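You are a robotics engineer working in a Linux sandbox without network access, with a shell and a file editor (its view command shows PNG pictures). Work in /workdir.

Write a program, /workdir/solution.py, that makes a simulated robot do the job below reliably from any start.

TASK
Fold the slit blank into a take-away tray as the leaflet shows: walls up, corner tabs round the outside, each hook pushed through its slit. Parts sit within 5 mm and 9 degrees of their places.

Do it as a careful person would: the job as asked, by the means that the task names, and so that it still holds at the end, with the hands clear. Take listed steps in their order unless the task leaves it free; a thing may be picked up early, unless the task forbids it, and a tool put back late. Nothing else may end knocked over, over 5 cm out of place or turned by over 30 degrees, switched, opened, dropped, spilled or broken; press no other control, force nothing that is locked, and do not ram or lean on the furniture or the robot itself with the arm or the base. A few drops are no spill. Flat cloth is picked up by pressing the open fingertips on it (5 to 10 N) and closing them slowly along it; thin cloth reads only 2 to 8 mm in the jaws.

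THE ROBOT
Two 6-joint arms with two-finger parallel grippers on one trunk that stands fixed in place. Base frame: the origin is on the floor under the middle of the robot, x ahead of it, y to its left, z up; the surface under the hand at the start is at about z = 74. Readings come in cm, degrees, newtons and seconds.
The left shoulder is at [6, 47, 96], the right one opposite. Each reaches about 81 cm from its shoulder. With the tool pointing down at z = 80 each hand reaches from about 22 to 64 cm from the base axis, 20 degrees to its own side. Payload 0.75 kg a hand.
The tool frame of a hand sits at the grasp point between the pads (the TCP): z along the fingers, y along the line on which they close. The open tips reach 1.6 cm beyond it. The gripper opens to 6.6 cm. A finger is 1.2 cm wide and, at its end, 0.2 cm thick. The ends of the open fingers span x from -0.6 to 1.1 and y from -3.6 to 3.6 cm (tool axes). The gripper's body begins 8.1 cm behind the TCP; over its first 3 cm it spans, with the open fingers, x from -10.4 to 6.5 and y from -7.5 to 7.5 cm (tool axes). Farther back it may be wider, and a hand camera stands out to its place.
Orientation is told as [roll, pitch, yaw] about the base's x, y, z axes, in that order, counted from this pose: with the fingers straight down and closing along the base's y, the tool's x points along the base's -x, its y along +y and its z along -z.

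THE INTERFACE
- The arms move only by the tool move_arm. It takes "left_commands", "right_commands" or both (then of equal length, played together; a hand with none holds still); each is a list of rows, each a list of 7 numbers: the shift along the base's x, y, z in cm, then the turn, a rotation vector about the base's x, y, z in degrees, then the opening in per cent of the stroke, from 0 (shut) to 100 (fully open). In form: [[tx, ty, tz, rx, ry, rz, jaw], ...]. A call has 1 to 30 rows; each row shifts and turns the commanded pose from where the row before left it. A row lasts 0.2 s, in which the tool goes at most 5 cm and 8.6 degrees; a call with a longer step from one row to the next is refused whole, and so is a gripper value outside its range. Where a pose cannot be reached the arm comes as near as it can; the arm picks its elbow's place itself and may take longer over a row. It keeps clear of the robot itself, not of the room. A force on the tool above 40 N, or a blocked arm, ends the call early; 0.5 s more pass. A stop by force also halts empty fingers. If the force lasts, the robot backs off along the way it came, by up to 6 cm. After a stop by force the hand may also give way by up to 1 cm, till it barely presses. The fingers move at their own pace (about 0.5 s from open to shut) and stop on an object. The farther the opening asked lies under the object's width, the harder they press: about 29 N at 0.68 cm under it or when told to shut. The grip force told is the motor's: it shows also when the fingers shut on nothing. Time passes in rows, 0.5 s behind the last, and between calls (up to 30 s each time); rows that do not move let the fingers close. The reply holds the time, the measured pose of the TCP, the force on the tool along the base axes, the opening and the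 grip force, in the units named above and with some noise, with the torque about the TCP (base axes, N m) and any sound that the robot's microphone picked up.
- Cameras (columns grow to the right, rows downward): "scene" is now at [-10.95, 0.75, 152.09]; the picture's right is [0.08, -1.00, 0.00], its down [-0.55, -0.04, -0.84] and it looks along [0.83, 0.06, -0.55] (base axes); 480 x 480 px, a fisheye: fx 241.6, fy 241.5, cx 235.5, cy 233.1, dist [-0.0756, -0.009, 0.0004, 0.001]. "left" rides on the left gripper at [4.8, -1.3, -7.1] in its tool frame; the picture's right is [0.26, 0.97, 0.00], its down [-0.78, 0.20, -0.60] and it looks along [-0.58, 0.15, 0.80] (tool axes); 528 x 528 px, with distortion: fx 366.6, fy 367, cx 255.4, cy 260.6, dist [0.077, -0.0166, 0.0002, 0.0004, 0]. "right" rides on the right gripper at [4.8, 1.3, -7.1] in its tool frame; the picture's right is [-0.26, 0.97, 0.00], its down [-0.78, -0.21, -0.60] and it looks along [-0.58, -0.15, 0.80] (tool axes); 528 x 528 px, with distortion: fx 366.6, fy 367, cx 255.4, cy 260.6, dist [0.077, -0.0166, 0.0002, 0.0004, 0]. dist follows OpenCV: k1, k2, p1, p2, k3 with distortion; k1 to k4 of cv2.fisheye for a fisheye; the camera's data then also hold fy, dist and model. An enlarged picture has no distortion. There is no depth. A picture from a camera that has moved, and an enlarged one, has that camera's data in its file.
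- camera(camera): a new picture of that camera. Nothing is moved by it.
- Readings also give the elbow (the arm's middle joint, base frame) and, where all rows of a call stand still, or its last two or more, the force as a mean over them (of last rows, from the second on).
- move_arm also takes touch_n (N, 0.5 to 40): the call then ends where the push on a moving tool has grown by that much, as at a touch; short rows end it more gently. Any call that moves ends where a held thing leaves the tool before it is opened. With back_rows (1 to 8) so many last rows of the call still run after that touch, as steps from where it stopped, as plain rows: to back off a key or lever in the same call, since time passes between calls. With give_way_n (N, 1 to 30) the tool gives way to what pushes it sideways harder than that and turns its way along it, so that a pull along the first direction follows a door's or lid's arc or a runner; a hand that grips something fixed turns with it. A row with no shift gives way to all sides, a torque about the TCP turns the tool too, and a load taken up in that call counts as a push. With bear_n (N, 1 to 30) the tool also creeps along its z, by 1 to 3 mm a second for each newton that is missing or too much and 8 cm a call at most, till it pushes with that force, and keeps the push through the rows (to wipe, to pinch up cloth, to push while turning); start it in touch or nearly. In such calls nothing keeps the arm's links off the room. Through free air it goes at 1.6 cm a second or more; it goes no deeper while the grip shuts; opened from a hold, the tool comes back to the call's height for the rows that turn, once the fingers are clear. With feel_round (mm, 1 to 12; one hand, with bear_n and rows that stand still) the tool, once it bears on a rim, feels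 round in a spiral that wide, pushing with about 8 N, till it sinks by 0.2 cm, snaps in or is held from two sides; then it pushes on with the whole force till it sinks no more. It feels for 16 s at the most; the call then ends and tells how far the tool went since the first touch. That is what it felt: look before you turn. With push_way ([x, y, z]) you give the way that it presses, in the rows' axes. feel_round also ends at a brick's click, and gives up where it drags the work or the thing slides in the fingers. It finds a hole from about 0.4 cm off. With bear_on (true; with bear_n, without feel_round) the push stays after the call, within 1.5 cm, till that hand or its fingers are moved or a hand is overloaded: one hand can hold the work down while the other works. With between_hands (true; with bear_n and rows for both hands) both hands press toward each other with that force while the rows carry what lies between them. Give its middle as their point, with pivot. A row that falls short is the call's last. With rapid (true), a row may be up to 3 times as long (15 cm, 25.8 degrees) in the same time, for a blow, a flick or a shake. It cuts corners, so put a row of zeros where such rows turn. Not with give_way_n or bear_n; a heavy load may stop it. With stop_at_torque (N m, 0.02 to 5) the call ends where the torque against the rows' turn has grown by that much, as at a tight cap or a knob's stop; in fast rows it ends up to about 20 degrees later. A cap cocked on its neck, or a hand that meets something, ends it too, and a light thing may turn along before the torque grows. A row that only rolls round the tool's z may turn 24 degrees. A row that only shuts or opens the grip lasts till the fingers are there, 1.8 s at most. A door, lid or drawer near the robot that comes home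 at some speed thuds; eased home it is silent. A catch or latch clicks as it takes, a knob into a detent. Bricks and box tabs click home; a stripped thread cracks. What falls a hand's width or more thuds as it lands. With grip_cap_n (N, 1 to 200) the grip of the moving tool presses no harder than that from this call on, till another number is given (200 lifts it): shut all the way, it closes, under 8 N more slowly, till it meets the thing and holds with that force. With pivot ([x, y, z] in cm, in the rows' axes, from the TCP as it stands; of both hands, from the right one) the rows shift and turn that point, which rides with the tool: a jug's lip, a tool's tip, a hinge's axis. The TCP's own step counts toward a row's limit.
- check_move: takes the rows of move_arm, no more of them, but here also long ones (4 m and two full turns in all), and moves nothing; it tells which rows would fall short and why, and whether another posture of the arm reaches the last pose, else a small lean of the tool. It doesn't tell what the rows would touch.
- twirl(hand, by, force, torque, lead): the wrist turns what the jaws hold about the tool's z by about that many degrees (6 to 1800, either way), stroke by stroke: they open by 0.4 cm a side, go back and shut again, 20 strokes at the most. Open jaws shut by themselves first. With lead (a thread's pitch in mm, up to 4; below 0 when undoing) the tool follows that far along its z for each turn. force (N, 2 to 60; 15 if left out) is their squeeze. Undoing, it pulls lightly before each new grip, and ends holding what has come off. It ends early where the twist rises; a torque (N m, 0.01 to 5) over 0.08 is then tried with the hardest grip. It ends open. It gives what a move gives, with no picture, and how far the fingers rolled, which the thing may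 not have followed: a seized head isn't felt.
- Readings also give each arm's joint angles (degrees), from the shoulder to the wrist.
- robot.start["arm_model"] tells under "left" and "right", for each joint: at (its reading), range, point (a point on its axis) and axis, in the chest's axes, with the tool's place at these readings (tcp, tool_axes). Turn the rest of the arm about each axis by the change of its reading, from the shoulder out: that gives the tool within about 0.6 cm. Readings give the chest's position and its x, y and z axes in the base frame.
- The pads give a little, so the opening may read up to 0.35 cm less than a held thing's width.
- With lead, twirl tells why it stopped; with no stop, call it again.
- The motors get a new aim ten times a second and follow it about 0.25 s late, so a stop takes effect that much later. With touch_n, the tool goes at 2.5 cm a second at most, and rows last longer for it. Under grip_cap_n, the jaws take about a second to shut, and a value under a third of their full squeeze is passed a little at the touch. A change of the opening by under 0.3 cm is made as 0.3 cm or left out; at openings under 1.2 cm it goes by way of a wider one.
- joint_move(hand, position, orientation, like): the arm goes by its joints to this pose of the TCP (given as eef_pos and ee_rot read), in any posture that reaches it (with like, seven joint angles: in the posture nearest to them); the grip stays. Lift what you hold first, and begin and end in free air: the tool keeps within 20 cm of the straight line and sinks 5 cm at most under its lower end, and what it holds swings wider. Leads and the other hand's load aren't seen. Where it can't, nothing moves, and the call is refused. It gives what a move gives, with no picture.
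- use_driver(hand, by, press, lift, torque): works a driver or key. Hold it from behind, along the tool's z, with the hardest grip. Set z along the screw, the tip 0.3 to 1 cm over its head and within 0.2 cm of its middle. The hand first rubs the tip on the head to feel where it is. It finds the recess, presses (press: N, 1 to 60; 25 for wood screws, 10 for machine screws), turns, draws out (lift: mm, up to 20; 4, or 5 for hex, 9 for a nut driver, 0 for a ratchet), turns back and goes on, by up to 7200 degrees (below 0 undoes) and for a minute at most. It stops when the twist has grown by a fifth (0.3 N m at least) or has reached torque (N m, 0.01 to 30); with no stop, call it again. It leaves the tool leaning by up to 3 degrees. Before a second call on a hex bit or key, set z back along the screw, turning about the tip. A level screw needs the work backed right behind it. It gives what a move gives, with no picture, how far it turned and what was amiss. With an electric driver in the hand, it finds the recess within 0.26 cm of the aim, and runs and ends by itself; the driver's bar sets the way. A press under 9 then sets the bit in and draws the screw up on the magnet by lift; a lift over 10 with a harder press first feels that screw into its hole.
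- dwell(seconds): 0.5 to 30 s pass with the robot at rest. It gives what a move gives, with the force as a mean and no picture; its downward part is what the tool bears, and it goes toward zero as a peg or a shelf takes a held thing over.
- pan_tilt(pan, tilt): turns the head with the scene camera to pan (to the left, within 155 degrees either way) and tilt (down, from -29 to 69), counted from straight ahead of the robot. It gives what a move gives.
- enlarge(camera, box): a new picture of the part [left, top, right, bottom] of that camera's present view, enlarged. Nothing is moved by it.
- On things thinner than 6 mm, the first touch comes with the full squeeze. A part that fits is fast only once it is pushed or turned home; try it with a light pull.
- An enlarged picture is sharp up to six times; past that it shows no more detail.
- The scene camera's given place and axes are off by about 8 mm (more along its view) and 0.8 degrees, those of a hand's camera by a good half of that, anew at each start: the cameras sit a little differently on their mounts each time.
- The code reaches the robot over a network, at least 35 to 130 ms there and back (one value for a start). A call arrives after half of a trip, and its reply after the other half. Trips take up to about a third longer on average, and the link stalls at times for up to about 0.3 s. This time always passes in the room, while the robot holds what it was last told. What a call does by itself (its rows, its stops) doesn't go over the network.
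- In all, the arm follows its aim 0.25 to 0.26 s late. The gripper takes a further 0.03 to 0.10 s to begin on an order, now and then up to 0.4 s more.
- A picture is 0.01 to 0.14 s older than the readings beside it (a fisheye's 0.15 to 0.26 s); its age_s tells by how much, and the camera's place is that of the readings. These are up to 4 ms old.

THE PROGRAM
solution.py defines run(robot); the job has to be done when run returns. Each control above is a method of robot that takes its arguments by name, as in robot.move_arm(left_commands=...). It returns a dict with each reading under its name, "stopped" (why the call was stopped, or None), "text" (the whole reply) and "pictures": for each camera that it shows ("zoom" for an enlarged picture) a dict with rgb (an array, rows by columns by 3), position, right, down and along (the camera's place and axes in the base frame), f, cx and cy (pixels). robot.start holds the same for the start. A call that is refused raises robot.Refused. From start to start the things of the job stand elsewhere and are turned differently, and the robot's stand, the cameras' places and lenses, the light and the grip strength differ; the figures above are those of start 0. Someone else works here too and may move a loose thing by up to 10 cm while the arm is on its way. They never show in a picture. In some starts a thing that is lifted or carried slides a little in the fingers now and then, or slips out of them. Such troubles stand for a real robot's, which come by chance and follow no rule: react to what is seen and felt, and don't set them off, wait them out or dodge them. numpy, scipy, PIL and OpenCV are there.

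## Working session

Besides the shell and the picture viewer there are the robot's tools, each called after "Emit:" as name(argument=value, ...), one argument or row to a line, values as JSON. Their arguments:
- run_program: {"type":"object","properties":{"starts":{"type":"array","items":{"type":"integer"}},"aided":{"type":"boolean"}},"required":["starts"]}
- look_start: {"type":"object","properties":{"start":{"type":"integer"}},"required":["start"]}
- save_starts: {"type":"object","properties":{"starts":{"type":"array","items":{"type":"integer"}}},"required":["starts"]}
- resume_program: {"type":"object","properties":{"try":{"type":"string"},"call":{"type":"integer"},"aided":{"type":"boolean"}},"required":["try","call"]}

Start 0 reads:
time: 0.0
left_eef_pos: [40.89, 43.89, 98.6]
left_ee_rot: [0.0, 0.8, 0.0]
left_wrist_force: [-1.4, 0.7, 0.6]
left_torque: [0.03, 0.04, -0.01]
left_opening: 6.59
left_gripper_force: 0.0
left_joint angles: [5.1, 0.5, 0.0, 103.7, 0.1, 76.7, 5.0]
left_elbow: [12.2, 46.37, 125.88]
right_eef_pos: [28.7, -0.01, 94.38]
right_ee_rot: [-1.0, 0.5, 0.3]
right_wrist_force: [0.1, 0.8, 0.0]
right_torque: [0.03, -0.02, -0.05]
right_opening: 6.59
right_gripper_force: 0.0
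right_joint angles: [64.2, 36.6, 0.0, 57.6, 0.0, 87.0, 63.8]
right_elbow: [15.89, -26.6, 116.49]
chest position: [-0.01, 0.01, 95.99]
chest axes: [[1.0, -0.0001, 0.0], [0.0001, 1.0, 0.0], [0.0, 0.0, 1.0]]
head pan, tilt: [4.4, 33.2]
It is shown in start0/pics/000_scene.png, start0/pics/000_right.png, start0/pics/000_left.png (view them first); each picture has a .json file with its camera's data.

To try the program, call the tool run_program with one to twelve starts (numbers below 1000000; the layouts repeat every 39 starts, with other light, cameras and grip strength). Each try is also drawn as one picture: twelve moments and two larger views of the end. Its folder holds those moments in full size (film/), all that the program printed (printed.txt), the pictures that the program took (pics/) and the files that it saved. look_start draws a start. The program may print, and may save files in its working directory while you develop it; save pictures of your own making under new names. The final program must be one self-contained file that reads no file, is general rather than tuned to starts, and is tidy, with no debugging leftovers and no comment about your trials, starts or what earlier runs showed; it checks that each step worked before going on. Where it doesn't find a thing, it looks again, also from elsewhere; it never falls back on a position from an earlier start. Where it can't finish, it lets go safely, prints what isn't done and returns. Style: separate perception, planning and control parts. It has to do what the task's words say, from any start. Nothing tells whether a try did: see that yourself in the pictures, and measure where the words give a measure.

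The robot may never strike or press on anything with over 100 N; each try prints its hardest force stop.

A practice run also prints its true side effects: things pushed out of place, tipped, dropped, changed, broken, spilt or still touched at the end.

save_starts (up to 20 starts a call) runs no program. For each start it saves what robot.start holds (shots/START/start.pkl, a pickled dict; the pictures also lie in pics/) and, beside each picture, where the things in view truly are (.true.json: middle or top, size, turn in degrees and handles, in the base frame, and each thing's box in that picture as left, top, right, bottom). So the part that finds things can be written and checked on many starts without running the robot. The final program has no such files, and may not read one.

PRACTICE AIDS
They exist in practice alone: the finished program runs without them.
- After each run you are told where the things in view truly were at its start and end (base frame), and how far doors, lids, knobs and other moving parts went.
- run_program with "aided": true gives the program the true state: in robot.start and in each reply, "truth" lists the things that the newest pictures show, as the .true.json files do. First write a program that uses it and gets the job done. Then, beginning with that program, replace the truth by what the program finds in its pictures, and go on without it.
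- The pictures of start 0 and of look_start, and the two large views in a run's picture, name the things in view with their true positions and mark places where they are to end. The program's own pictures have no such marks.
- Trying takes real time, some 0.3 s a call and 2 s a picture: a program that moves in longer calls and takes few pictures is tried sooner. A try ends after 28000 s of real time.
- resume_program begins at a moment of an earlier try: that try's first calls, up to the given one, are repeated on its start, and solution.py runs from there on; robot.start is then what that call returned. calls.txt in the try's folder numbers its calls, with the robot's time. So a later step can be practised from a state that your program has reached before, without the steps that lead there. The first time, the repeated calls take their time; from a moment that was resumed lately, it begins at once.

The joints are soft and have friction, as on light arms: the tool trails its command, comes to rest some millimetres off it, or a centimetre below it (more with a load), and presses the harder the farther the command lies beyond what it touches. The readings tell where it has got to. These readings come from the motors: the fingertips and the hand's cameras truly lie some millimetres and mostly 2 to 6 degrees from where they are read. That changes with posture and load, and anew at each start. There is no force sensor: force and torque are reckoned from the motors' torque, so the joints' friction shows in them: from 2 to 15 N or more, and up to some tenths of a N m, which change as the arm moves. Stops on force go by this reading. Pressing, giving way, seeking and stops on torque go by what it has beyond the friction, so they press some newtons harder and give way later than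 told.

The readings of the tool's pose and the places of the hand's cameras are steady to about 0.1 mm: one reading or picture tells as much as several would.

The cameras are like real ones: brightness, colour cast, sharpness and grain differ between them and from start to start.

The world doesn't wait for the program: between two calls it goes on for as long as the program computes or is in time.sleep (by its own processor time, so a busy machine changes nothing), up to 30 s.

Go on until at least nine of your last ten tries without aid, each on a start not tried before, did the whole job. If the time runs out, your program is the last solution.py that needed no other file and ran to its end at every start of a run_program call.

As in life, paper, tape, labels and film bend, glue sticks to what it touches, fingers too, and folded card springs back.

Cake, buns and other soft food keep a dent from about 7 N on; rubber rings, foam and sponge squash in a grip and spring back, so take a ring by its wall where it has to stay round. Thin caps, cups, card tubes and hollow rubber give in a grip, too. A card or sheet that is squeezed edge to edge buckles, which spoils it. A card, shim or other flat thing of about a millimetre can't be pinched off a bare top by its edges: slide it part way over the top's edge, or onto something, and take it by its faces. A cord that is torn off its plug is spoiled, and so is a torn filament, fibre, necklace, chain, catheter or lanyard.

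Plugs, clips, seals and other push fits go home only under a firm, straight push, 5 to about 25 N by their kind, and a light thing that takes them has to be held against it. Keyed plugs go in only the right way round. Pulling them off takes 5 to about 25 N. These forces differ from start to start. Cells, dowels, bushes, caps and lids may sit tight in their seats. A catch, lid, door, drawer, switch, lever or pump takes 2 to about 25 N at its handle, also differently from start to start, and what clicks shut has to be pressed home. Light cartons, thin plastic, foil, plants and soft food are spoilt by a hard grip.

```bash
cd /workdir; ls -laR . | head -50; cat start0/pics/*.json; nproc; free -g; python3 -c "import cv2, scipy, numpy; print(cv2.__version__, scipy.__version__, numpy.__version__)"
```

```text
.:
total 16
drwxr-xr-x  4 agent agent 4096 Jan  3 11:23 .
drwxr-xr-x 22 root  root  4096 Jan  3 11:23 ..
drwxr-xr-x  2 agent agent 4096 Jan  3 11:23 pics
drwxr-xr-x  3 agent agent 4096 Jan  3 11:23 start0

./pics:
total 8
drwxr-xr-x 2 agent agent 4096 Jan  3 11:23 .
drwxr-xr-x 4 agent agent 4096 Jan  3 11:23 ..

./start0:
total 12
drwxr-xr-x 3 agent agent 4096 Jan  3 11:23 .
drwxr-xr-x 4 agent agent 4096 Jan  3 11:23 ..
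drwxr-xr-x 2 agent agent 4096 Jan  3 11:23 pics

./start0/pics:
total 1044
drwxr-xr-x 2 agent agent   4096 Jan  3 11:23 .
drwxr-xr-x 3 agent agent   4096 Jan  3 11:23 ..
-rw-r--r-- 1 agent agent    271 Jan  1  1970 000_left.json
-rw-r--r-- 1 agent agent 318313 Jan  1  1970 000_left.png
-rw-r--r-- 1 agent agent    272 Jan  1  1970 000_right.json
-rw-r--r-- 1 agent agent 398798 Jan  1  1970 000_right.png
-rw-r--r-- 1 agent agent    269 Jan  1  1970 000_scene.json
-rw-r--r-- 1 agent agent 327255 Jan  1  1970 000_scene.png
{"position": [36.19, 42.64, 105.72], "right": [-0.2559, 0.9667, 0.0035], "down": [0.7845, 0.2055, 0.585], "along": [0.5648, 0.1525, -0.811], "f": 366.6, "cx": 255.4, "cy": 260.6, "fy": 367.0, "dist": [0.077, -0.0166, 0.0002, 0.0004, 0], "model": "radial", "age_s": 0.133}{"position": [24.0, 1.26, 101.42], "right": [0.2503, 0.968, -0.0203], "down": [0.7823, -0.1899, 0.5933], "along": [0.5705, -0.1643, -0.8048], "f": 366.6, "cx": 255.4, "cy": 260.6, "fy": 367.0, "dist": [0.077, -0.0166, 0.0002, 0.0004, 0], "model": "radial", "age_s": 0.107}{"position": [-10.95, 0.75, 152.09], "right": [0.0771, -0.997, 0.0], "down": [-0.5459, -0.0422, -0.8368], "along": [0.8343, 0.0645, -0.5475], "f": 241.6, "cx": 235.5, "cy": 233.1, "fy": 241.5, "dist": [-0.0756, -0.009, 0.0004, 0.001], "model": "fisheye", "age_s": 0.16}2
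               total        used        free      shared  buff/cache   available
Mem:               3           0           3           0           0           3
Swap:              0           0           0
4.12.0 1.16.1 2.3.5
```

View /workdir/start0/pics/000_scene.png

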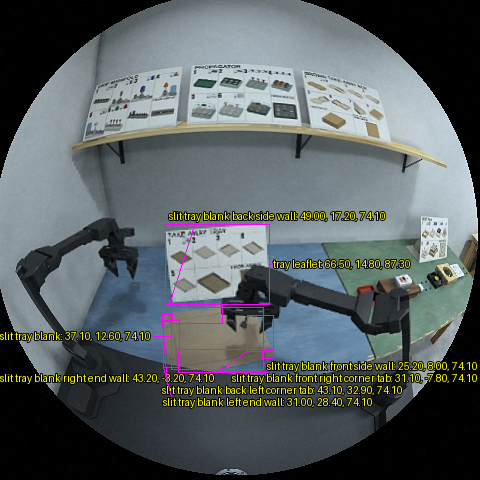

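View /workdir/start0/pics/000_right.png

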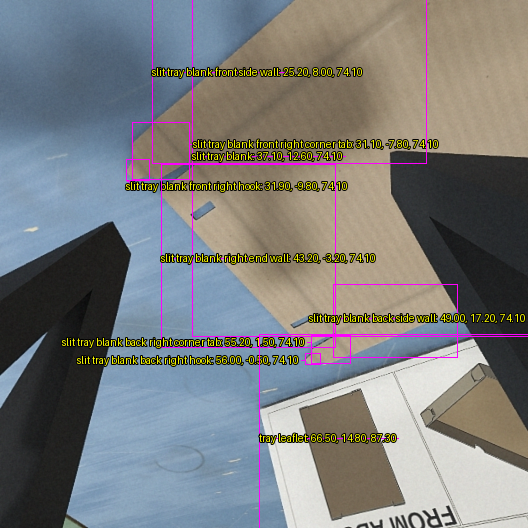

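View /workdir/start0/pics/000_left.png

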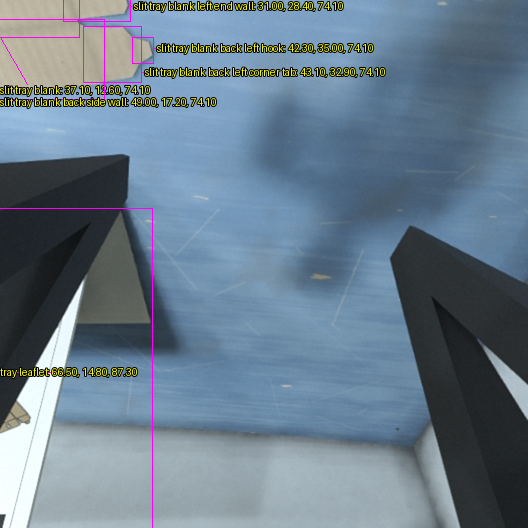

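Emit:
save_starts(
  starts=[0,1,2,3,4,5,6,7,8,9,10,11,12,13,14,15,16,17,18,19],
)

```text
shots/0: start.pkl, pics/000_scene.true.json, pics/000_right.true.json, pics/000_left.true.json
shots/1: start.pkl, pics/000_scene.true.json, pics/000_right.true.json, pics/000_left.true.json
shots/2: start.pkl, pics/000_scene.true.json, pics/000_right.true.json, pics/000_left.true.json
shots/3: start.pkl, pics/000_scene.true.json, pics/000_right.true.json, pics/000_left.true.json
shots/4: start.pkl, pics/000_scene.true.json, pics/000_right.true.json, pics/000_left.true.json
shots/5: start.pkl, pics/000_scene.true.json, pics/000_right.true.json, pics/000_left.true.json
shots/6: start.pkl, pics/000_scene.true.json, pics/000_right.true.json, pics/000_left.true.json
shots/7: start.pkl, pics/000_scene.true.json, pics/000_right.true.json, pics/000_left.true.json
shots/8: start.pkl, pics/000_scene.true.json, pics/000_right.true.json, pics/000_left.true.json
shots/9: start.pkl, pics/000_scene.true.json, pics/000_right.true.json, pics/000_left.true.json
shots/10: start.pkl, pics/000_scene.true.json, pics/000_right.true.json, pics/000_left.true.json
shots/11: start.pkl, pics/000_scene.true.json, pics/000_right.true.json, pics/000_left.true.json
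shots/12: start.pkl, pics/000_scene.true.json, pics/000_right.true.json, pics/000_left.true.json
shots/13: start.pkl, pics/000_scene.true.json, pics/000_right.true.json, pics/000_left.true.json
shots/14: start.pkl, pics/000_scene.true.json, pics/000_right.true.json, pics/000_left.true.json
shots/15: start.pkl, pics/000_scene.true.json, pics/000_right.true.json, pics/000_left.true.json
shots/16: start.pkl, pics/000_scene.true.json, pics/000_right.true.json, pics/000_left.true.json
shots/17: start.pkl, pics/000_scene.true.json, pics/000_right.true.json, pics/000_left.true.json
shots/18: start.pkl, pics/000_scene.true.json, pics/000_right.true.json, pics/000_left.true.json
shots/19: start.pkl, pics/000_scene.true.json, pics/000_right.true.json, pics/000_left.true.json
```

```bash
cd /workdir; ls shots shots/0 shots/0/pics; cat shots/0/pics/*scene.true.json; python3 -c "
import pickle
d=pickle.load(open('shots/0/start.pkl','rb'))
for k,v in d.items():
    if k!='pictures': print(k, v)
"
```

```text
shots:
0
1
10
11
12
13
14
15
16
17
18
19
2
3
4
5
6
7
8
9

shots/0:
pics
start.pkl

shots/0/pics:
000_left.json
000_left.png
000_left.true.json
000_right.json
000_right.png
000_right.true.json
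000_scene.json
000_scene.png
000_scene.true.json
{"time_s": 0.0, "things": [{"name": "slit tray blank", "centre": [37.1, 12.6, 74.1], "size": [30.1, 21.8, 0.2], "yaw": -69.0, "tilt": 0, "foot_top_z": [74.0, 74.2], "box": [171, 307, 263, 369]}, {"name": "slit tray blank front right corner tab", "centre": [31.1, -7.8, 74.1], "moves": "turns", "axis": [-0.93, -0.36, 0.0], "pivot": [30.6, -6.3, 74.1], "now": 0.0, "shut_open": [90.0, 0.0], "box": [262, 350, 273, 358]}, {"name": "slit tray blank front side wall", "centre": [25.2, 8.0, 74.1], "moves": "turns", "axis": [-0.36, 0.93, 0.0], "pivot": [27.0, 8.7, 74.1], "now": 0.0, "shut_open": [90.0, 0.0], "box": [178, 349, 267, 372]}, {"name": "slit tray blank front right hook", "centre": [31.9, -9.8, 74.1], "moves": "turns", "axis": [-0.93, -0.36, 0.0], "pivot": [31.8, -9.3, 74.1], "now": 0.0, "shut_open": [90.0, 0.0]}, {"name": "slit tray blank right end wall", "centre": [43.2, -3.2, 74.1], "handles": [[43.6, -4.3, 74.1]], "moves": "turns", "axis": [-0.93, -0.36, 0.0], "pivot": [42.5, -1.5, 74.1], "now": 0.0, "shut_open": [90.0, 0.0], "box": [247, 315, 273, 351]}, {"name": "slit tray blank back left hook", "centre": [42.3, 35.0, 74.1], "moves": "turns", "axis": [0.93, 0.36, 0.0], "pivot": [42.5, 34.5, 74.1], "now": 0.0, "shut_open": [90.0, 0.0]}, {"name": "slit tray blank back left corner tab", "centre": [43.1, 32.9, 74.1], "moves": "turns", "axis": [0.93, 0.36, 0.0], "pivot": [43.7, 31.5, 74.1], "now": 0.0, "shut_open": [90.0, 0.0], "box": [162, 314, 172, 321]}, {"name": "slit tray blank left end wall", "centre": [31.0, 28.4, 74.1], "handles": [[30.6, 29.4, 74.1]], "moves": "turns", "axis": [0.93, 0.36, 0.0], "pivot": [31.7, 26.6, 74.1], "now": 0.0, "shut_open": [90.0, 0.0], "box": [163, 320, 179, 367]}, {"name": "slit tray blank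 back side wall", "centre": [49.0, 17.2, 74.1], "moves": "turns", "axis": [0.36, -0.93, 0.0], "pivot": [47.3, 16.5, 74.1], "now": 0.0, "shut_open": [90.0, 0.0], "box": [169, 304, 222, 323]}, {"name": "slit tray blank back right corner tab", "centre": [55.2, 1.5, 74.1], "moves": "turns", "axis": [-0.93, -0.36, 0.0], "pivot": [54.7, 2.9, 74.1], "now": 0.0, "shut_open": [90.0, 0.0]}, {"name": "slit tray blank back right hook", "centre": [56.0, -0.5, 74.1], "moves": "turns", "axis": [-0.93, -0.36, 0.0], "pivot": [55.8, 0.0, 74.1], "now": 0.0, "shut_open": [90.0, 0.0]}, {"name": "tray leaflet", "centre": [66.5, 14.8, 87.3], "size": [42.0, 19.3, 26.5], "yaw": -75.0, "tilt": 0, "foot_top_z": [74.0, 100.5], "box": [165, 224, 269, 304]}]}stopped None
text time: 0.0
left_eef_pos: [40.89, 43.89, 98.6]
left_ee_rot: [0.0, 0.8, 0.0]
left_wrist_force: [-1.4, 0.7, 0.6]
left_torque: [0.03, 0.04, -0.01]
left_opening: 6.59
left_gripper_force: 0.0
left_joint angles: [5.1, 0.5, 0.0, 103.7, 0.1, 76.7, 5.0]
left_elbow: [12.2, 46.37, 125.88]
right_eef_pos: [28.7, -0.01, 94.38]
right_ee_rot: [-1.0, 0.5, 0.3]
right_wrist_force: [0.1, 0.8, 0.0]
right_torque: [0.03, -0.02, -0.05]
right_opening: 6.59
right_gripper_force: 0.0
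right_joint angles: [64.2, 36.6, 0.0, 57.6, 0.0, 87.0, 63.8]
right_elbow: [15.89, -26.6, 116.49]
chest position: [-0.01, 0.01, 95.99]
chest axes: [[1.0, -0.0001, 0.0], [0.0001, 1.0, 0.0], [0.0, 0.0, 1.0]]
head pan, tilt: [4.4, 33.2]
time 0.0
left_eef_pos [40.89, 43.89, 98.6]
left_ee_rot [0.0, 0.8, 0.0]
left_wrist_force [-1.4, 0.7, 0.6]
left_torque [0.03, 0.04, -0.01]
left_opening 6.59
left_gripper_force 0.0
left_joint angles [5.1, 0.5, 0.0, 103.7, 0.1, 76.7, 5.0]
left_elbow [12.2, 46.37, 125.88]
right_eef_pos [28.7, -0.01, 94.38]
right_ee_rot [-1.0, 0.5, 0.3]
right_wrist_force [0.1, 0.8, 0.0]
right_torque [0.03, -0.02, -0.05]
right_opening 6.59
right_gripper_force 0.0
right_joint angles [64.2, 36.6, 0.0, 57.6, 0.0, 87.0, 63.8]
right_elbow [15.89, -26.6, 116.49]
chest position [-0.01, 0.01, 95.99]
chest axes [[1.0, -0.0001, 0.0], [0.0001, 1.0, 0.0], [0.0, 0.0, 1.0]]
head pan, tilt [4.4, 33.2]
arm_model {'left': {'at': [5.05, 0.54, 0.0, 103.68, 0.06, 76.65, 4.96], 'range': [[-175.0, 175.0], [-104.0, 70.0], [0.0, 0.0], [2.0, 178.0], [-175.0, 175.0], [-105.0, 126.0], [-175.0, 175.0]], 'point': [[6.0, 47.0, -4.81], [6.0, 47.0, 0.0], [6.0, 47.0, 0.0], [12.21, 46.45, 29.94], [31.52, 44.74, 25.03], [41.18, 43.89, 22.57], [41.02, 43.89, 12.1]], 'axis': [[0.0, 0.0, -1.0], [0.0881, 0.9961, 0.0], [0.0, 0.0, 0.0], [0.0881, 0.9961, 0.0], [-0.9656, 0.0854, 0.2456], [0.0878, 0.9961, -0.0011], [0.0153, -0.0002, 0.9999]], 'slides': [False, False, False, False, False, False, False], 'tcp': [40.88, 43.89, 2.6], 'tool_axes': [[-0.9999, 0.0005, 0.0145], [0.0005, 1.0, 0.0002], [-0.0145, 0.0002, -0.9999]]}, 'right': {'at': [64.2, 36.57, 0.0, 57.62, 0.03, 86.97, 63.84], 'range': [[-175.0, 175.0], [-104.0, 70.0], [0.0, 0.0], [2.0, 178.0], [-175.0, 175.0], [-105.0, 126.0], [-175.0, 175.0]], 'point':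 [[6.0, -47.0, -4.8], [6.0, -47.0, 0.0], [6.0, -47.0, 0.0], [15.86, -26.6, 20.55], [24.54, -8.64, 19.08], [28.88, 0.34, 18.35], [28.78, 0.15, 7.88]], 'axis': [[0.0, 0.0, 1.0], [-0.9003, 0.4352, 0.0], [0.0, 0.0, 0.0], [-0.9003, 0.4352, 0.0], [0.434, 0.8979, -0.0731], [-0.9003, 0.4352, 0.0006], [-0.0094, -0.018, -0.9998]], 'slides': [False, False, False, False, False, False, False], 'tcp': [28.7, -0.02, -1.62], 'tool_axes': [[-0.9999, -0.0054, 0.0087], [-0.0056, 0.9998, -0.018], [-0.0086, -0.018, -0.9998]]}}
```

Emit:
save_starts(
  starts=[20,21,22,23,24,25,26,27,28,29,30,31,32,33,34,35,36,37,38],
)

```text
shots/20: start.pkl, pics/000_scene.true.json, pics/000_right.true.json, pics/000_left.true.json
shots/21: start.pkl, pics/000_scene.true.json, pics/000_right.true.json, pics/000_left.true.json
shots/22: start.pkl, pics/000_scene.true.json, pics/000_right.true.json, pics/000_left.true.json
shots/23: start.pkl, pics/000_scene.true.json, pics/000_right.true.json, pics/000_left.true.json
shots/24: start.pkl, pics/000_scene.true.json, pics/000_right.true.json, pics/000_left.true.json
shots/25: start.pkl, pics/000_scene.true.json, pics/000_right.true.json, pics/000_left.true.json
shots/26: start.pkl, pics/000_scene.true.json, pics/000_right.true.json, pics/000_left.true.json
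shots/27: start.pkl, pics/000_scene.true.json, pics/000_right.true.json, pics/000_left.true.json
shots/28: start.pkl, pics/000_scene.true.json, pics/000_right.true.json, pics/000_left.true.json
shots/29: start.pkl, pics/000_scene.true.json, pics/000_right.true.json, pics/000_left.true.json
shots/30: start.pkl, pics/000_scene.true.json, pics/000_right.true.json, pics/000_left.true.json
shots/31: start.pkl, pics/000_scene.true.json, pics/000_right.true.json, pics/000_left.true.json
shots/32: start.pkl, pics/000_scene.true.json, pics/000_right.true.json, pics/000_left.true.json
shots/33: start.pkl, pics/000_scene.true.json, pics/000_right.true.json, pics/000_left.true.json
shots/34: start.pkl, pics/000_scene.true.json, pics/000_right.true.json, pics/000_left.true.json
shots/35: start.pkl, pics/000_scene.true.json, pics/000_right.true.json, pics/000_left.true.json
shots/36: start.pkl, pics/000_scene.true.json, pics/000_right.true.json, pics/000_left.true.json
shots/37: start.pkl, pics/000_scene.true.json, pics/000_right.true.json, pics/000_left.true.json
shots/38: start.pkl, pics/000_scene.true.json, pics/000_right.true.json, pics/000_left.true.json
```

```bash
cd /workdir; python3 -c "
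import json,pickle,numpy as np
for s in range(39):
    T={}
    for c in ['scene','left','right']:
        for t in json.load(open(f'shots/{s}/pics/000_{c}.true.json'))['things']: T[t['name']]=t
    d=pickle.load(open(f'shots/{s}/start.pkl','rb'))
    b=T['slit tray blank']; l=T.get('tray leaflet')
    print(s,b['centre'],b['size'],b['yaw'],'| leaf',l['centre'],l['size'],l['yaw'],'|',d['left_eef_pos'],d['right_eef_pos'],d['head pan, tilt'],[k for k in T if not k.startswith('slit') and k!='tray leaflet'])
"
python3 -c "
from PIL import Image
ims=[Image.open(f'/workdir/shots/{s}/pics/000_scene.png') for s in range(12)]
W=Image.new('RGB',(480*4,480*3))
for i,m in enumerate(ims): W.paste(m,(480*(i%4),480*(i//4)))
W.save('/workdir/m0.png')
"
```

```text
0 [37.1, 12.6, 74.1] [30.1, 21.8, 0.2] -69.0 | leaf [66.5, 14.8, 87.3] [42.0, 19.3, 26.5] -75.0 | [40.89, 43.89, 98.6] [28.7, -0.01, 94.38] [4.4, 33.2] []
1 [29.6, -2.6, 74.1] [30.1, 21.8, 0.2] -107.0 | leaf [61.1, -18.7, 87.3] [42.0, 19.3, 26.5] -88.0 | [27.63, 8.44, 105.2] [34.92, -22.9, 106.97] [-12.2, 61.0] []
2 [35.3, 4.4, 74.1] [30.1, 21.8, 0.2] -80.0 | leaf [72.1, -5.3, 87.3] [42.0, 19.3, 26.5] -78.0 | [31.82, 15.25, 103.26] [33.28, -11.51, 102.71] [3.1, 37.4] []
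3 [31.4, 0.0, 74.1] [30.1, 21.8, 0.2] -108.0 | leaf [57.9, -21.7, 87.3] [42.0, 19.3, 26.5] -111.0 | [32.81, 13.18, 105.25] [36.83, -19.64, 101.27] [30.0, 53.3] []Traceback (most recent call last):
  File "<string>", line 9, in <module>
    print(s,b['centre'],b['size'],b['yaw'],'| leaf',l['centre'],l['size'],l['yaw'],'|',d['left_eef_pos'],d['right_eef_pos'],d['head pan, tilt'],[k for k in T if not k.startswith('slit') and k!='tray leaflet'])
                                                    ~^^^^^^^^^^
TypeError: 'NoneType' object is not subscriptable
```

View /workdir/m0.png

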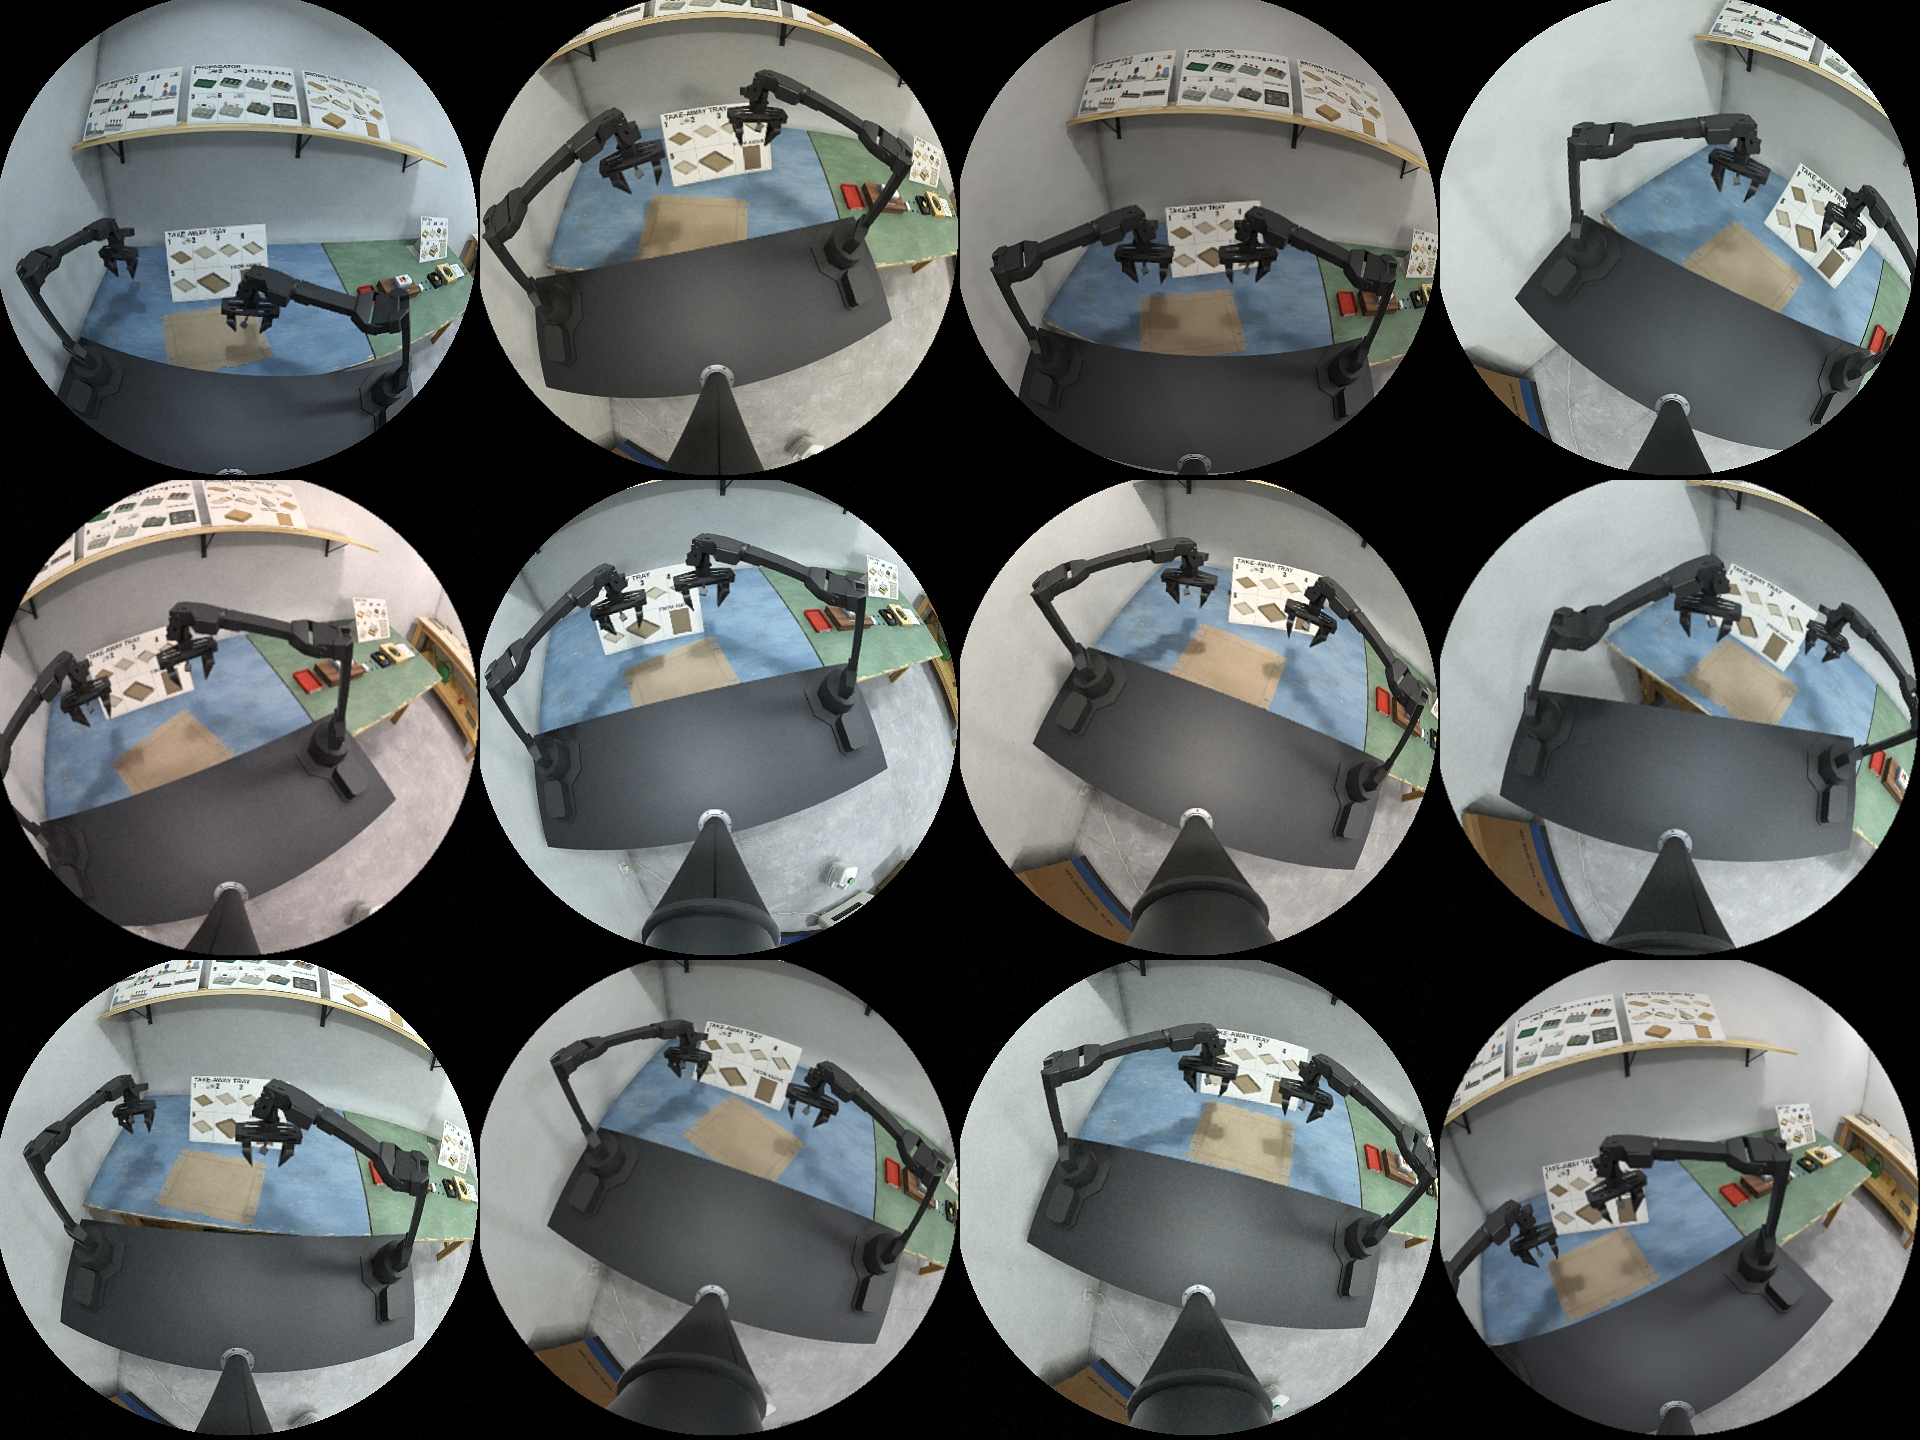

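```bash
cd /workdir; python3 -c "
import json,pickle,numpy as np
for s in range(39):
    T={}
    for c in ['scene','left','right']:
        for t in json.load(open(f'shots/{s}/pics/000_{c}.true.json'))['things']: T[t['name']]=t
    d=pickle.load(open(f'shots/{s}/start.pkl','rb'))
    b=T['slit tray blank']; l=T.get('tray leaflet',{'centre':0,'yaw':0})
    print(s,b['centre'],b['size'],b['yaw'],'| leaf',l['centre'],l['yaw'],'|',d['left_eef_pos'],d['right_eef_pos'],[k for k in T if not k.startswith('slit') and k!='tray leaflet'])
"
cat > solution.py <<'E'
import numpy as np
from PIL import Image
def run(robot):
    r=robot.move_arm(left_commands=[[0,0,0,0,0,0,100]]*2, right_commands=[[0,-4,1,0,0,0,100]]*8)
    print(r['text']); print(r.keys(), r['pictures'].keys())
    r=robot.camera(camera='scene')
    print(r['text'])
    for i,box in enumerate([[160,215,275,310],[162,222,222,268],[212,222,272,268],[165,258,228,306],[195,258,245,304],[160,295,280,380]]):
        r=robot.enlarge(camera='scene',box=box)
        print(r['text'], {k:v for k,v in r['pictures']['zoom'].items() if k!='rgb'}, r['pictures']['zoom']['rgb'].shape)
    print([m for m in dir(robot) if not m.startswith('_')])
E
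```

```text
0 [37.1, 12.6, 74.1] [30.1, 21.8, 0.2] -69.0 | leaf [66.5, 14.8, 87.3] -75.0 | [40.89, 43.89, 98.6] [28.7, -0.01, 94.38] []
1 [29.6, -2.6, 74.1] [30.1, 21.8, 0.2] -107.0 | leaf [61.1, -18.7, 87.3] -88.0 | [27.63, 8.44, 105.2] [34.92, -22.9, 106.97] []
2 [35.3, 4.4, 74.1] [30.1, 21.8, 0.2] -80.0 | leaf [72.1, -5.3, 87.3] -78.0 | [31.82, 15.25, 103.26] [33.28, -11.51, 102.71] []
3 [31.4, 0.0, 74.1] [30.1, 21.8, 0.2] -108.0 | leaf [57.9, -21.7, 87.3] -111.0 | [32.81, 13.18, 105.25] [36.83, -19.64, 101.27] []
4 [30.4, 0.1, 74.1] [30.1, 21.8, 0.2] -70.0 | leaf 0 0 | [32.21, 14.46, 105.09] [32.45, -13.83, 105.79] []
5 [28.1, 0.3, 74.1] [30.1, 21.8, 0.2] -79.0 | leaf [58.6, 8.2, 87.3] -91.0 | [33.33, 11.59, 102.38] [33.63, -10.63, 103.86] []
6 [34.8, 9.0, 74.1] [30.1, 21.8, 0.2] -94.0 | leaf [71.4, 0.0, 87.3] -72.0 | [33.4, 25.1, 102.15] [34.28, -8.12, 101.16] []
7 [37.9, -16.8, 74.1] [30.1, 21.8, 0.2] -122.0 | leaf [66.6, -21.6, 87.3] -124.0 | [28.74, 0.71, 105.24] [34.8, -34.18, 101.21] []
8 [42.9, 13.3, 74.1] [30.1, 21.8, 0.2] -101.0 | leaf 0 0 | [45.12, 36.59, 100.5] [28.49, -4.04, 104.2] []
9 [35.9, 8.7, 74.1] [30.1, 21.8, 0.2] -111.0 | leaf [67.2, 18.8, 87.3] -97.0 | [38.62, 30.57, 96.75] [34.23, -8.1, 96.79] []
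10 [37.5, -2.6, 74.1] [30.1, 21.8, 0.2] 88.0 | leaf [67.3, -0.5, 87.3] -86.0 | [33.13, 12.12, 100.14] [32.2, -14.38, 100.19] []
11 [38.3, -2.1, 74.1] [30.1, 21.8, 0.2] -88.0 | leaf [66.1, -13.9, 87.3] -110.0 | [33.64, 10.48, 97.65] [31.28, -16.42, 105.0] []
12 [32.7, 5.7, 74.1] [30.1, 21.8, 0.2] -92.0 | leaf 0 0 | [46.69, 35.22, 100.84] [27.99, -6.93, 106.45] []
13 [46.5, 6.8, 74.1] [30.1, 21.8, 0.2] -91.0 | leaf 0 0 | [33.53, 24.87, 104.44] [34.39, -7.45, 101.34] []
14 [28.9, 12.9, 74.1] [30.1, 21.8, 0.2] -95.0 | leaf [64.3, 24.5, 87.3] -107.0 | [38.48, 40.11, 99.58] [28.63, 2.53, 94.37] []
15 [31.5, 3.5, 74.1] [30.1, 21.8, 0.2] -94.0 | leaf [59.5, -9.8, 87.3] -88.0 | [30.63, 17.61, 107.04] [27.99, -6.65, 94.52] []
16 [35.8, 10.2, 74.1] [30.1, 21.8, 0.2] -62.0 | leaf [67.4, 23.0, 87.3] -78.0 | [37.41, 35.89, 107.21] [28.42, -4.63, 104.85] []
17 [35.0, -1.8, 74.1] [30.1, 21.8, 0.2] -116.0 | leaf [58.6, -20.7, 87.3] -100.0 | [32.57, 13.73, 102.79] [38.58, -15.7, 98.41] []
18 [37.3, 1.6, 74.1] [30.1, 21.8, 0.2] -82.0 | leaf [66.2, -5.2, 87.3] -84.0 | [39.03, 21.61, 97.98] [33.2, -11.83, 103.82] []
19 [40.6, 6.5, 74.1] [30.1, 21.8, 0.2] -106.0 | leaf 0 0 | [30.64, 17.61, 106.41] [34.78, -5.53, 100.55] []
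20 [26.9, 10.9, 74.1] [30.1, 21.8, 0.2] -71.0 | leaf [66.2, 18.6, 87.3] -91.0 | [33.43, 29.69, 106.58] [28.68, -1.71, 94.43] []
21 [31.2, 15.1, 74.1] [30.1, 21.8, 0.2] -70.0 | leaf [64.2, 12.0, 87.3] -81.0 | [41.44, 43.36, 104.61] [28.65, 2.91, 94.41] []
22 [41.5, 1.9, 74.1] [30.1, 21.8, 0.2] -114.0 | leaf [70.3, -3.4, 87.3] -112.0 | [32.63, 13.35, 105.12] [33.13, -12.14, 104.32] []
23 [34.4, 6.0, 74.1] [30.1, 21.8, 0.2] -105.0 | leaf [68.3, -1.0, 87.3] -72.0 | [35.06, 22.59, 97.19] [28.38, -4.69, 105.49] []
24 [45.3, 0.8, 74.1] [30.1, 21.8, 0.2] -90.0 | leaf 0 0 | [32.22, 14.47, 99.59] [32.22, -14.41, 104.19] []
25 [38.0, -2.4, 74.1] [30.1, 21.8, 0.2] -79.0 | leaf [68.9, -6.0, 87.3] -96.0 | [32.61, 13.51, 101.89] [36.19, -20.59, 98.47] []
26 [29.4, 20.6, 74.1] [30.1, 21.8, 0.2] -83.0 | leaf [58.3, 23.1, 87.3] -81.0 | [29.95, 41.57, 102.83] [28.6, 3.14, 94.32] []
27 [39.6, 4.8, 74.1] [30.1, 21.8, 0.2] -121.0 | leaf [71.4, -12.2, 87.3] -81.0 | [32.0, 15.01, 104.84] [33.67, -10.26, 98.87] []
28 [36.2, -20.8, 74.1] [30.1, 21.8, 0.2] -110.0 | leaf [65.2, -36.5, 87.3] -137.0 | [28.39, -4.34, 94.28] [35.92, -46.2, 107.19] []
29 [29.7, -4.5, 74.1] [30.1, 21.8, 0.2] -121.0 | leaf [69.7, -1.4, 87.3] -120.0 | [28.48, 4.43, 105.15] [39.46, -22.99, 101.36] []
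30 [39.8, -0.1, 74.1] [30.1, 21.8, 0.2] -101.0 | leaf [73.0, 6.2, 87.3] -90.0 | [38.88, 14.93, 94.56] [32.98, -12.41, 99.51] []
31 [34.7, 5.6, 74.1] [30.1, 21.8, 0.2] -84.0 | leaf [62.9, 3.8, 87.3] -78.0 | [34.22, 23.94, 106.13] [27.75, -7.64, 103.6] []
32 [34.2, 7.1, 74.1] [30.1, 21.8, 0.2] -99.0 | leaf [66.0, 3.2, 87.3] -98.0 | [36.22, 20.71, 103.54] [33.94, -9.64, 102.98] []
33 [35.4, 0.9, 74.1] [30.1, 21.8, 0.2] -87.0 | leaf 0 0 | [39.71, 23.29, 97.64] [32.46, -13.57, 104.98] []
34 [39.9, 11.9, 74.1] [30.1, 21.8, 0.2] -76.0 | leaf [69.4, 27.2, 87.3] -95.0 | [35.97, 26.77, 103.67] [35.29, -1.17, 100.99] []
35 [41.0, 9.5, 74.1] [30.1, 21.8, 0.2] -109.0 | leaf [73.6, 10.4, 87.3] -98.0 | [37.72, 33.87, 96.73] [34.52, -6.77, 99.27] []
36 [28.7, 4.1, 74.1] [30.1, 21.8, 0.2] -81.0 | leaf [66.9, 9.4, 87.3] -70.0 | [39.82, 20.27, 99.71] [27.31, -9.01, 105.17] []
37 [37.6, -0.1, 74.1] [30.1, 21.8, 0.2] -117.0 | leaf [73.5, -0.6, 87.3] -119.0 | [38.28, 16.35, 96.74] [33.4, -11.2, 98.71] []
38 [42.7, 8.9, 74.1] [30.1, 21.8, 0.2] -99.0 | leaf 0 0 | [34.18, 23.97, 100.4] [33.94, -9.26, 100.79] []
```

Emit:
run_program(
  starts=[0],
  aided=true,
)

```text
start 0: the program crashed; ended at 0 s after 1 calls; force stops 0; side effects: none; picture: runs/003_start0/film.png
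truly, at the start (base frame, cm): slit tray blank middle [37.1, 12.6, 74.1], turned -69.0 degrees; slit tray blank front right corner tab middle [31.1, -7.8, 74.1], turned to 0.0 degrees (shut 90.0, open 0.0); slit tray blank front side wall middle [25.2, 8.0, 74.1], turned to 0.0 degrees (shut 90.0, open 0.0); slit tray blank front right hook middle [31.9, -9.8, 74.1], turned to 0.0 degrees (shut 90.0, open 0.0); slit tray blank right end wall middle [43.2, -3.2, 74.1], turned to 0.0 degrees (shut 90.0, open 0.0); slit tray blank back left hook middle [42.3, 35.0, 74.1], turned to 0.0 degrees (shut 90.0, open 0.0); slit tray blank back left corner tab middle [43.1, 32.9, 74.1], turned to 0.0 degrees (shut 90.0, open 0.0); slit tray blank left end wall middle [31.0, 28.4, 74.1], turned to 0.0 degrees (shut 90.0, open 0.0); slit tray blank back side wall middle [49.0, 17.2, 74.1], turned to 0.0 degrees (shut 90.0, open 0.0); slit tray blank back right corner tab middle [55.2, 1.5, 74.1], turned to 0.0 degrees (shut 90.0, open 0.0); slit tray blank back right hook middle [56.0, -0.5, 74.1], turned to 0.0 degrees (shut 90.0, open 0.0); tray leaflet middle [66.5, 14.8, 87.3], turned -75.0 degrees
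truly, at the end (base frame, cm): slit tray blank middle [37.1, 12.6, 74.1], turned -69.0 degrees; slit tray blank front right corner tab middle [31.1, -7.8, 74.1], turned to 0.0 degrees (shut 90.0, open 0.0); slit tray blank front side wall middle [25.2, 8.0, 74.1], turned to 0.0 degrees (shut 90.0, open 0.0); slit tray blank front right hook middle [31.9, -9.8, 74.1], turned to 0.0 degrees (shut 90.0, open 0.0); slit tray blank right end wall middle [43.2, -3.2, 74.1], turned to 0.0 degrees (shut 90.0, open 0.0); slit tray blank back left hook middle [42.3, 35.0, 74.1], turned to 0.0 degrees (shut 90.0, open 0.0); slit tray blank back left corner tab middle [43.1, 32.9, 74.1], turned to 0.0 degrees (shut 90.0, open 0.0); slit tray blank left end wall middle [31.0, 28.4, 74.1], turned to 0.0 degrees (shut 90.0, open 0.0); slit tray blank back side wall middle [49.0, 17.2, 74.1], turned to 0.0 degrees (shut 90.0, open 0.0); slit tray blank back right corner tab middle [55.2, 1.5, 74.1], turned to 0.0 degrees (shut 90.0, open 0.0); slit tray blank back right hook middle [56.0, -0.5, 74.1], turned to 0.0 degrees (shut 90.0, open 0.0); tray leaflet middle [66.5, 14.8, 87.3], turned -75.0 degrees
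truly, parts that move: slit tray blank front right corner tab turns from 90 (shut) to 0 (open) degrees: 0 at the start, 0 to 0 on the way, 0 at the end; slit tray blank front side wall turns from 90 (shut) to 0 (open) degrees: 0 at the start, 0 to 0 on the way, 0 at the end; slit tray blank front right hook turns from 90 (shut) to 0 (open) degrees: 0 at the start, 0 to 0 on the way, 0 at the end; slit tray blank right end wall turns from 90 (shut) to 0 (open) degrees: 0 at the start, 0 to 0 on the way, 0 at the end; slit tray blank back left hook turns from 90 (shut) to 0 (open) degrees: 0 at the start, 0 to 0 on the way, 0 at the end; slit tray blank back left corner tab turns from 90 (shut) to 0 (open) degrees: 0 at the start, 0 to 0 on the way, 0 at the end; slit tray blank left end wall turns from 90 (shut) to 0 (open) degrees: 0 at the start, 0 to 0 on the way, 0 at the end; slit tray blank back side wall turns from 90 (shut) to 0 (open) degrees: 0 at the start, 0 to 0 on the way, 0 at the end
Traceback (most recent call last):
  File "solution.py", line 4, in run
    r=robot.move_arm(left_commands=[[0,0,0,0,0,0,100]]*2, right_commands=[[0,-4,1,0,0,0,100]]*8)
Refused: give rows for one hand, or as many for the one as for the other
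```

```bash
cd /workdir; sed -i 's/\[\[0,0,0,0,0,0,100\]\]\*2/[[0,0,0,0,0,0,100]]*8/' solution.py
```

```text
(no output)
```

Emit:
run_program(
  starts=[0],
  aided=true,
)

```text
start 0: the program ran to its end; ended at 3 s after 8 calls; force stops 0; side effects: none; picture: runs/004_start0/film.png
truly, at the start (base frame, cm): slit tray blank middle [37.1, 12.6, 74.1], turned -69.0 degrees; slit tray blank front right corner tab middle [31.1, -7.8, 74.1], turned to 0.0 degrees (shut 90.0, open 0.0); slit tray blank front side wall middle [25.2, 8.0, 74.1], turned to 0.0 degrees (shut 90.0, open 0.0); slit tray blank front right hook middle [31.9, -9.8, 74.1], turned to 0.0 degrees (shut 90.0, open 0.0); slit tray blank right end wall middle [43.2, -3.2, 74.1], turned to 0.0 degrees (shut 90.0, open 0.0); slit tray blank back left hook middle [42.3, 35.0, 74.1], turned to 0.0 degrees (shut 90.0, open 0.0); slit tray blank back left corner tab middle [43.1, 32.9, 74.1], turned to 0.0 degrees (shut 90.0, open 0.0); slit tray blank left end wall middle [31.0, 28.4, 74.1], turned to 0.0 degrees (shut 90.0, open 0.0); slit tray blank back side wall middle [49.0, 17.2, 74.1], turned to 0.0 degrees (shut 90.0, open 0.0); slit tray blank back right corner tab middle [55.2, 1.5, 74.1], turned to 0.0 degrees (shut 90.0, open 0.0); slit tray blank back right hook middle [56.0, -0.5, 74.1], turned to 0.0 degrees (shut 90.0, open 0.0); tray leaflet middle [66.5, 14.8, 87.3], turned -75.0 degrees
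truly, at the end (base frame, cm): slit tray blank middle [37.1, 12.6, 74.1], turned -69.0 degrees; slit tray blank back left hook middle [42.3, 35.0, 74.1], turned to 0.0 degrees (shut 90.0, open 0.0); slit tray blank back left corner tab middle [43.1, 32.9, 74.1], turned to 0.0 degrees (shut 90.0, open 0.0); slit tray blank left end wall middle [31.0, 28.4, 74.1], turned to 0.0 degrees (shut 90.0, open 0.0); slit tray blank front right hook middle [31.9, -9.8, 74.1], turned to 0.0 degrees (shut 90.0, open 0.0); slit tray blank back side wall middle [49.0, 17.2, 74.1], turned to 0.0 degrees (shut 90.0, open 0.0); slit tray blank front right corner tab middle [31.1, -7.8, 74.1], turned to 0.0 degrees (shut 90.0, open 0.0); tray leaflet middle [66.5, 14.8, 87.3], turned -75.0 degrees; slit tray blank right end wall middle [43.2, -3.2, 74.1], turned to 0.0 degrees (shut 90.0, open 0.0)
truly, parts that move: slit tray blank front right corner tab turns from 90 (shut) to 0 (open) degrees: 0 at the start, 0 to 0 on the way, 0 at the end; slit tray blank front side wall turns from 90 (shut) to 0 (open) degrees: 0 at the start, 0 to 0 on the way, 0 at the end; slit tray blank front right hook turns from 90 (shut) to 0 (open) degrees: 0 at the start, 0 to 0 on the way, 0 at the end; slit tray blank right end wall turns from 90 (shut) to 0 (open) degrees: 0 at the start, 0 to 0 on the way, 0 at the end; slit tray blank back left hook turns from 90 (shut) to 0 (open) degrees: 0 at the start, 0 to 0 on the way, 0 at the end; slit tray blank back left corner tab turns from 90 (shut) to 0 (open) degrees: 0 at the start, 0 to 0 on the way, 0 at the end; slit tray blank left end wall turns from 90 (shut) to 0 (open) degrees: 0 at the start, 0 to 0 on the way, 0 at the end; slit tray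 blank back side wall turns from 90 (shut) to 0 (open) degrees: 0 at the start, 0 to 0 on the way, 0 at the end
ht joints allow a turn about the tool's z of: [140.0, -200.0]
chest position: [-0.01, 0.01, 95.99]
chest axes: [[1.0, 0.0, 0.0], [0.0, 1.0, 0.0], [0.0, 0.0, 1.0]]
head pan, tilt: [4.4, 33.2]
dict_keys(['stopped', 'text', 'time', 'left_eef_pos', 'left_ee_rot', 'left_wrist_force', 'left_torque', 'left_opening', 'left_gripper_force', 'left_joint angles', 'left_elbow', 'right_eef_pos', 'right_ee_rot', 'right_wrist_force', 'right_torque', 'right_opening', 'right_gripper_force', 'right_joint angles', 'right_elbow', "left joints allow a turn about the tool's z of", "right joints allow a turn about the tool's z of", 'chest position', 'chest axes', 'head pan, tilt', 'truth', 'pictures']) dict_keys([])
taken
3.87 times; it has an f, cx and cy of its own {'position': array([-10.95,   0.75, 152.09]), 'right': array([ 0.0771, -0.997 ,  0.    ]), 'down': array([-0.5459, -0.0422, -0.8368]), 'along': array([ 0.8343,  0.0645, -0.5475]), 'f': 934.1, 'cx': 318.3, 'cy': 114.0, 'age_s': 0.158} (480, 480, 3)
7.41 times; it has an f, cx and cy of its own {'position': array([-10.95,   0.75, 152.09]), 'right': array([ 0.0771, -0.997 ,  0.    ]), 'down': array([-0.5459, -0.0422, -0.8368]), 'along': array([ 0.8343,  0.0645, -0.5475]), 'f': 1790.6, 'cx': 575.8, 'cy': 146.5, 'age_s': 0.185} (480, 480, 3)
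7.41 times; it has an f, cx and cy of its own {'position': array([-10.95,   0.75, 152.09]), 'right': array([ 0.0771, -0.997 ,  0.    ]), 'down': array([-0.5459, -0.0422, -0.8368]), 'along': array([ 0.8343,  0.0645, -0.5475]), 'f': 1790.6, 'cx': 190.8, 'cy': 149.8, 'age_s': 0.178} (480, 480, 3)
7.00 times; it has an f, cx and cy of its own {'position': array([-10.95,   0.75, 152.09]), 'right': array([ 0.0771, -0.997 ,  0.    ]), 'down': array([-0.5459, -0.0422, -0.8368]), 'along': array([ 0.8343,  0.0645, -0.5475]), 'f': 1691.8, 'cx': 532.8, 'cy': -123.5, 'age_s': 0.171} (480, 480, 3)
7.41 times; it has an f, cx and cy of its own {'position': array([-10.95,   0.75, 152.09]), 'right': array([ 0.0771, -0.997 ,  0.    ]), 'down': array([-0.5459, -0.0422, -0.8368]), 'along': array([ 0.8343,  0.0645, -0.5475]), 'f': 1790.6, 'cx': 360.6, 'cy': -129.1, 'age_s': 0.164} (480, 480, 3)
3.21 times; it has an f, cx and cy of its own {'position': array([-10.95,   0.75, 152.09]), 'right': array([ 0.0771, -0.997 ,  0.    ]), 'down': array([-0.5459, -0.0422, -0.8368]), 'along': array([ 0.8343,  0.0645, -0.5475]), 'f': 775.1, 'cx': 306.2, 'cy': -160.3, 'age_s': 0.181} (480, 480, 3)
['Refused', 'start']
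```

```bash
cd /workdir; ls -R runs/004_start0; cat runs/004_start0/calls.txt; cat > mont.py <<'E'
import sys
from PIL import Image, ImageDraw
def mont(files,out,cols=3,size=None,labels=None):
    ims=[Image.open(f).convert('RGB') if isinstance(f,str) else Image.fromarray(f) for f in files]
    if size: ims=[m.resize((size,int(size*m.height/m.width)),Image.LANCZOS) for m in ims]
    w=max(m.width for m in ims);h=max(m.height for m in ims)
    rows=(len(ims)+cols-1)//cols
    W=Image.new('RGB',(w*cols,h*rows))
    for i,m in enumerate(ims):
        d=ImageDraw.Draw(m)
        t=labels[i] if labels else (files[i].split('/')[-1] if isinstance(files[i],str) else '')
        d.rectangle([0,0,6*len(t)+4,12],fill=(0,0,0)); d.text((2,0),t,fill=(255,255,0))
        W.paste(m,(w*(i%cols),h*(i//cols)))
    W.save(out)
if __name__=='__main__':
    mont(sys.argv[4:],sys.argv[1],int(sys.argv[2]),int(sys.argv[3]) or None)
E
python3 mont.py m0.png 3 0 runs/004_start0/pics/*zoom*.png
```

```text
runs/004_start0:
calls.txt
film
film.png
pics
printed.txt
solution.py

runs/004_start0/film:
00_0s.png
01_0s.png
02_0s.png
03_2s.png
04_2s.png
05_2s.png
06_2s.png
07_2s.png
08_2s.png
09_3s.png
10_3s.png
11_3s.png

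runs/004_start0/pics:
000_left.json
000_left.png
000_right.json
000_right.png
000_scene.json
000_scene.png
002_scene.json
002_scene.png
003_zoom.json
003_zoom.png
004_zoom.json
004_zoom.png
005_zoom.json
005_zoom.png
006_zoom.json
006_zoom.png
007_zoom.json
007_zoom.png
008_zoom.json
008_zoom.png
1 2.2 s move_arm
2 2.2 s camera
3 2.3 s enlarge
4 2.3 s enlarge
5 2.4 s enlarge
6 2.5 s enlarge
7 2.5 s enlarge
8 2.6 s enlarge
```

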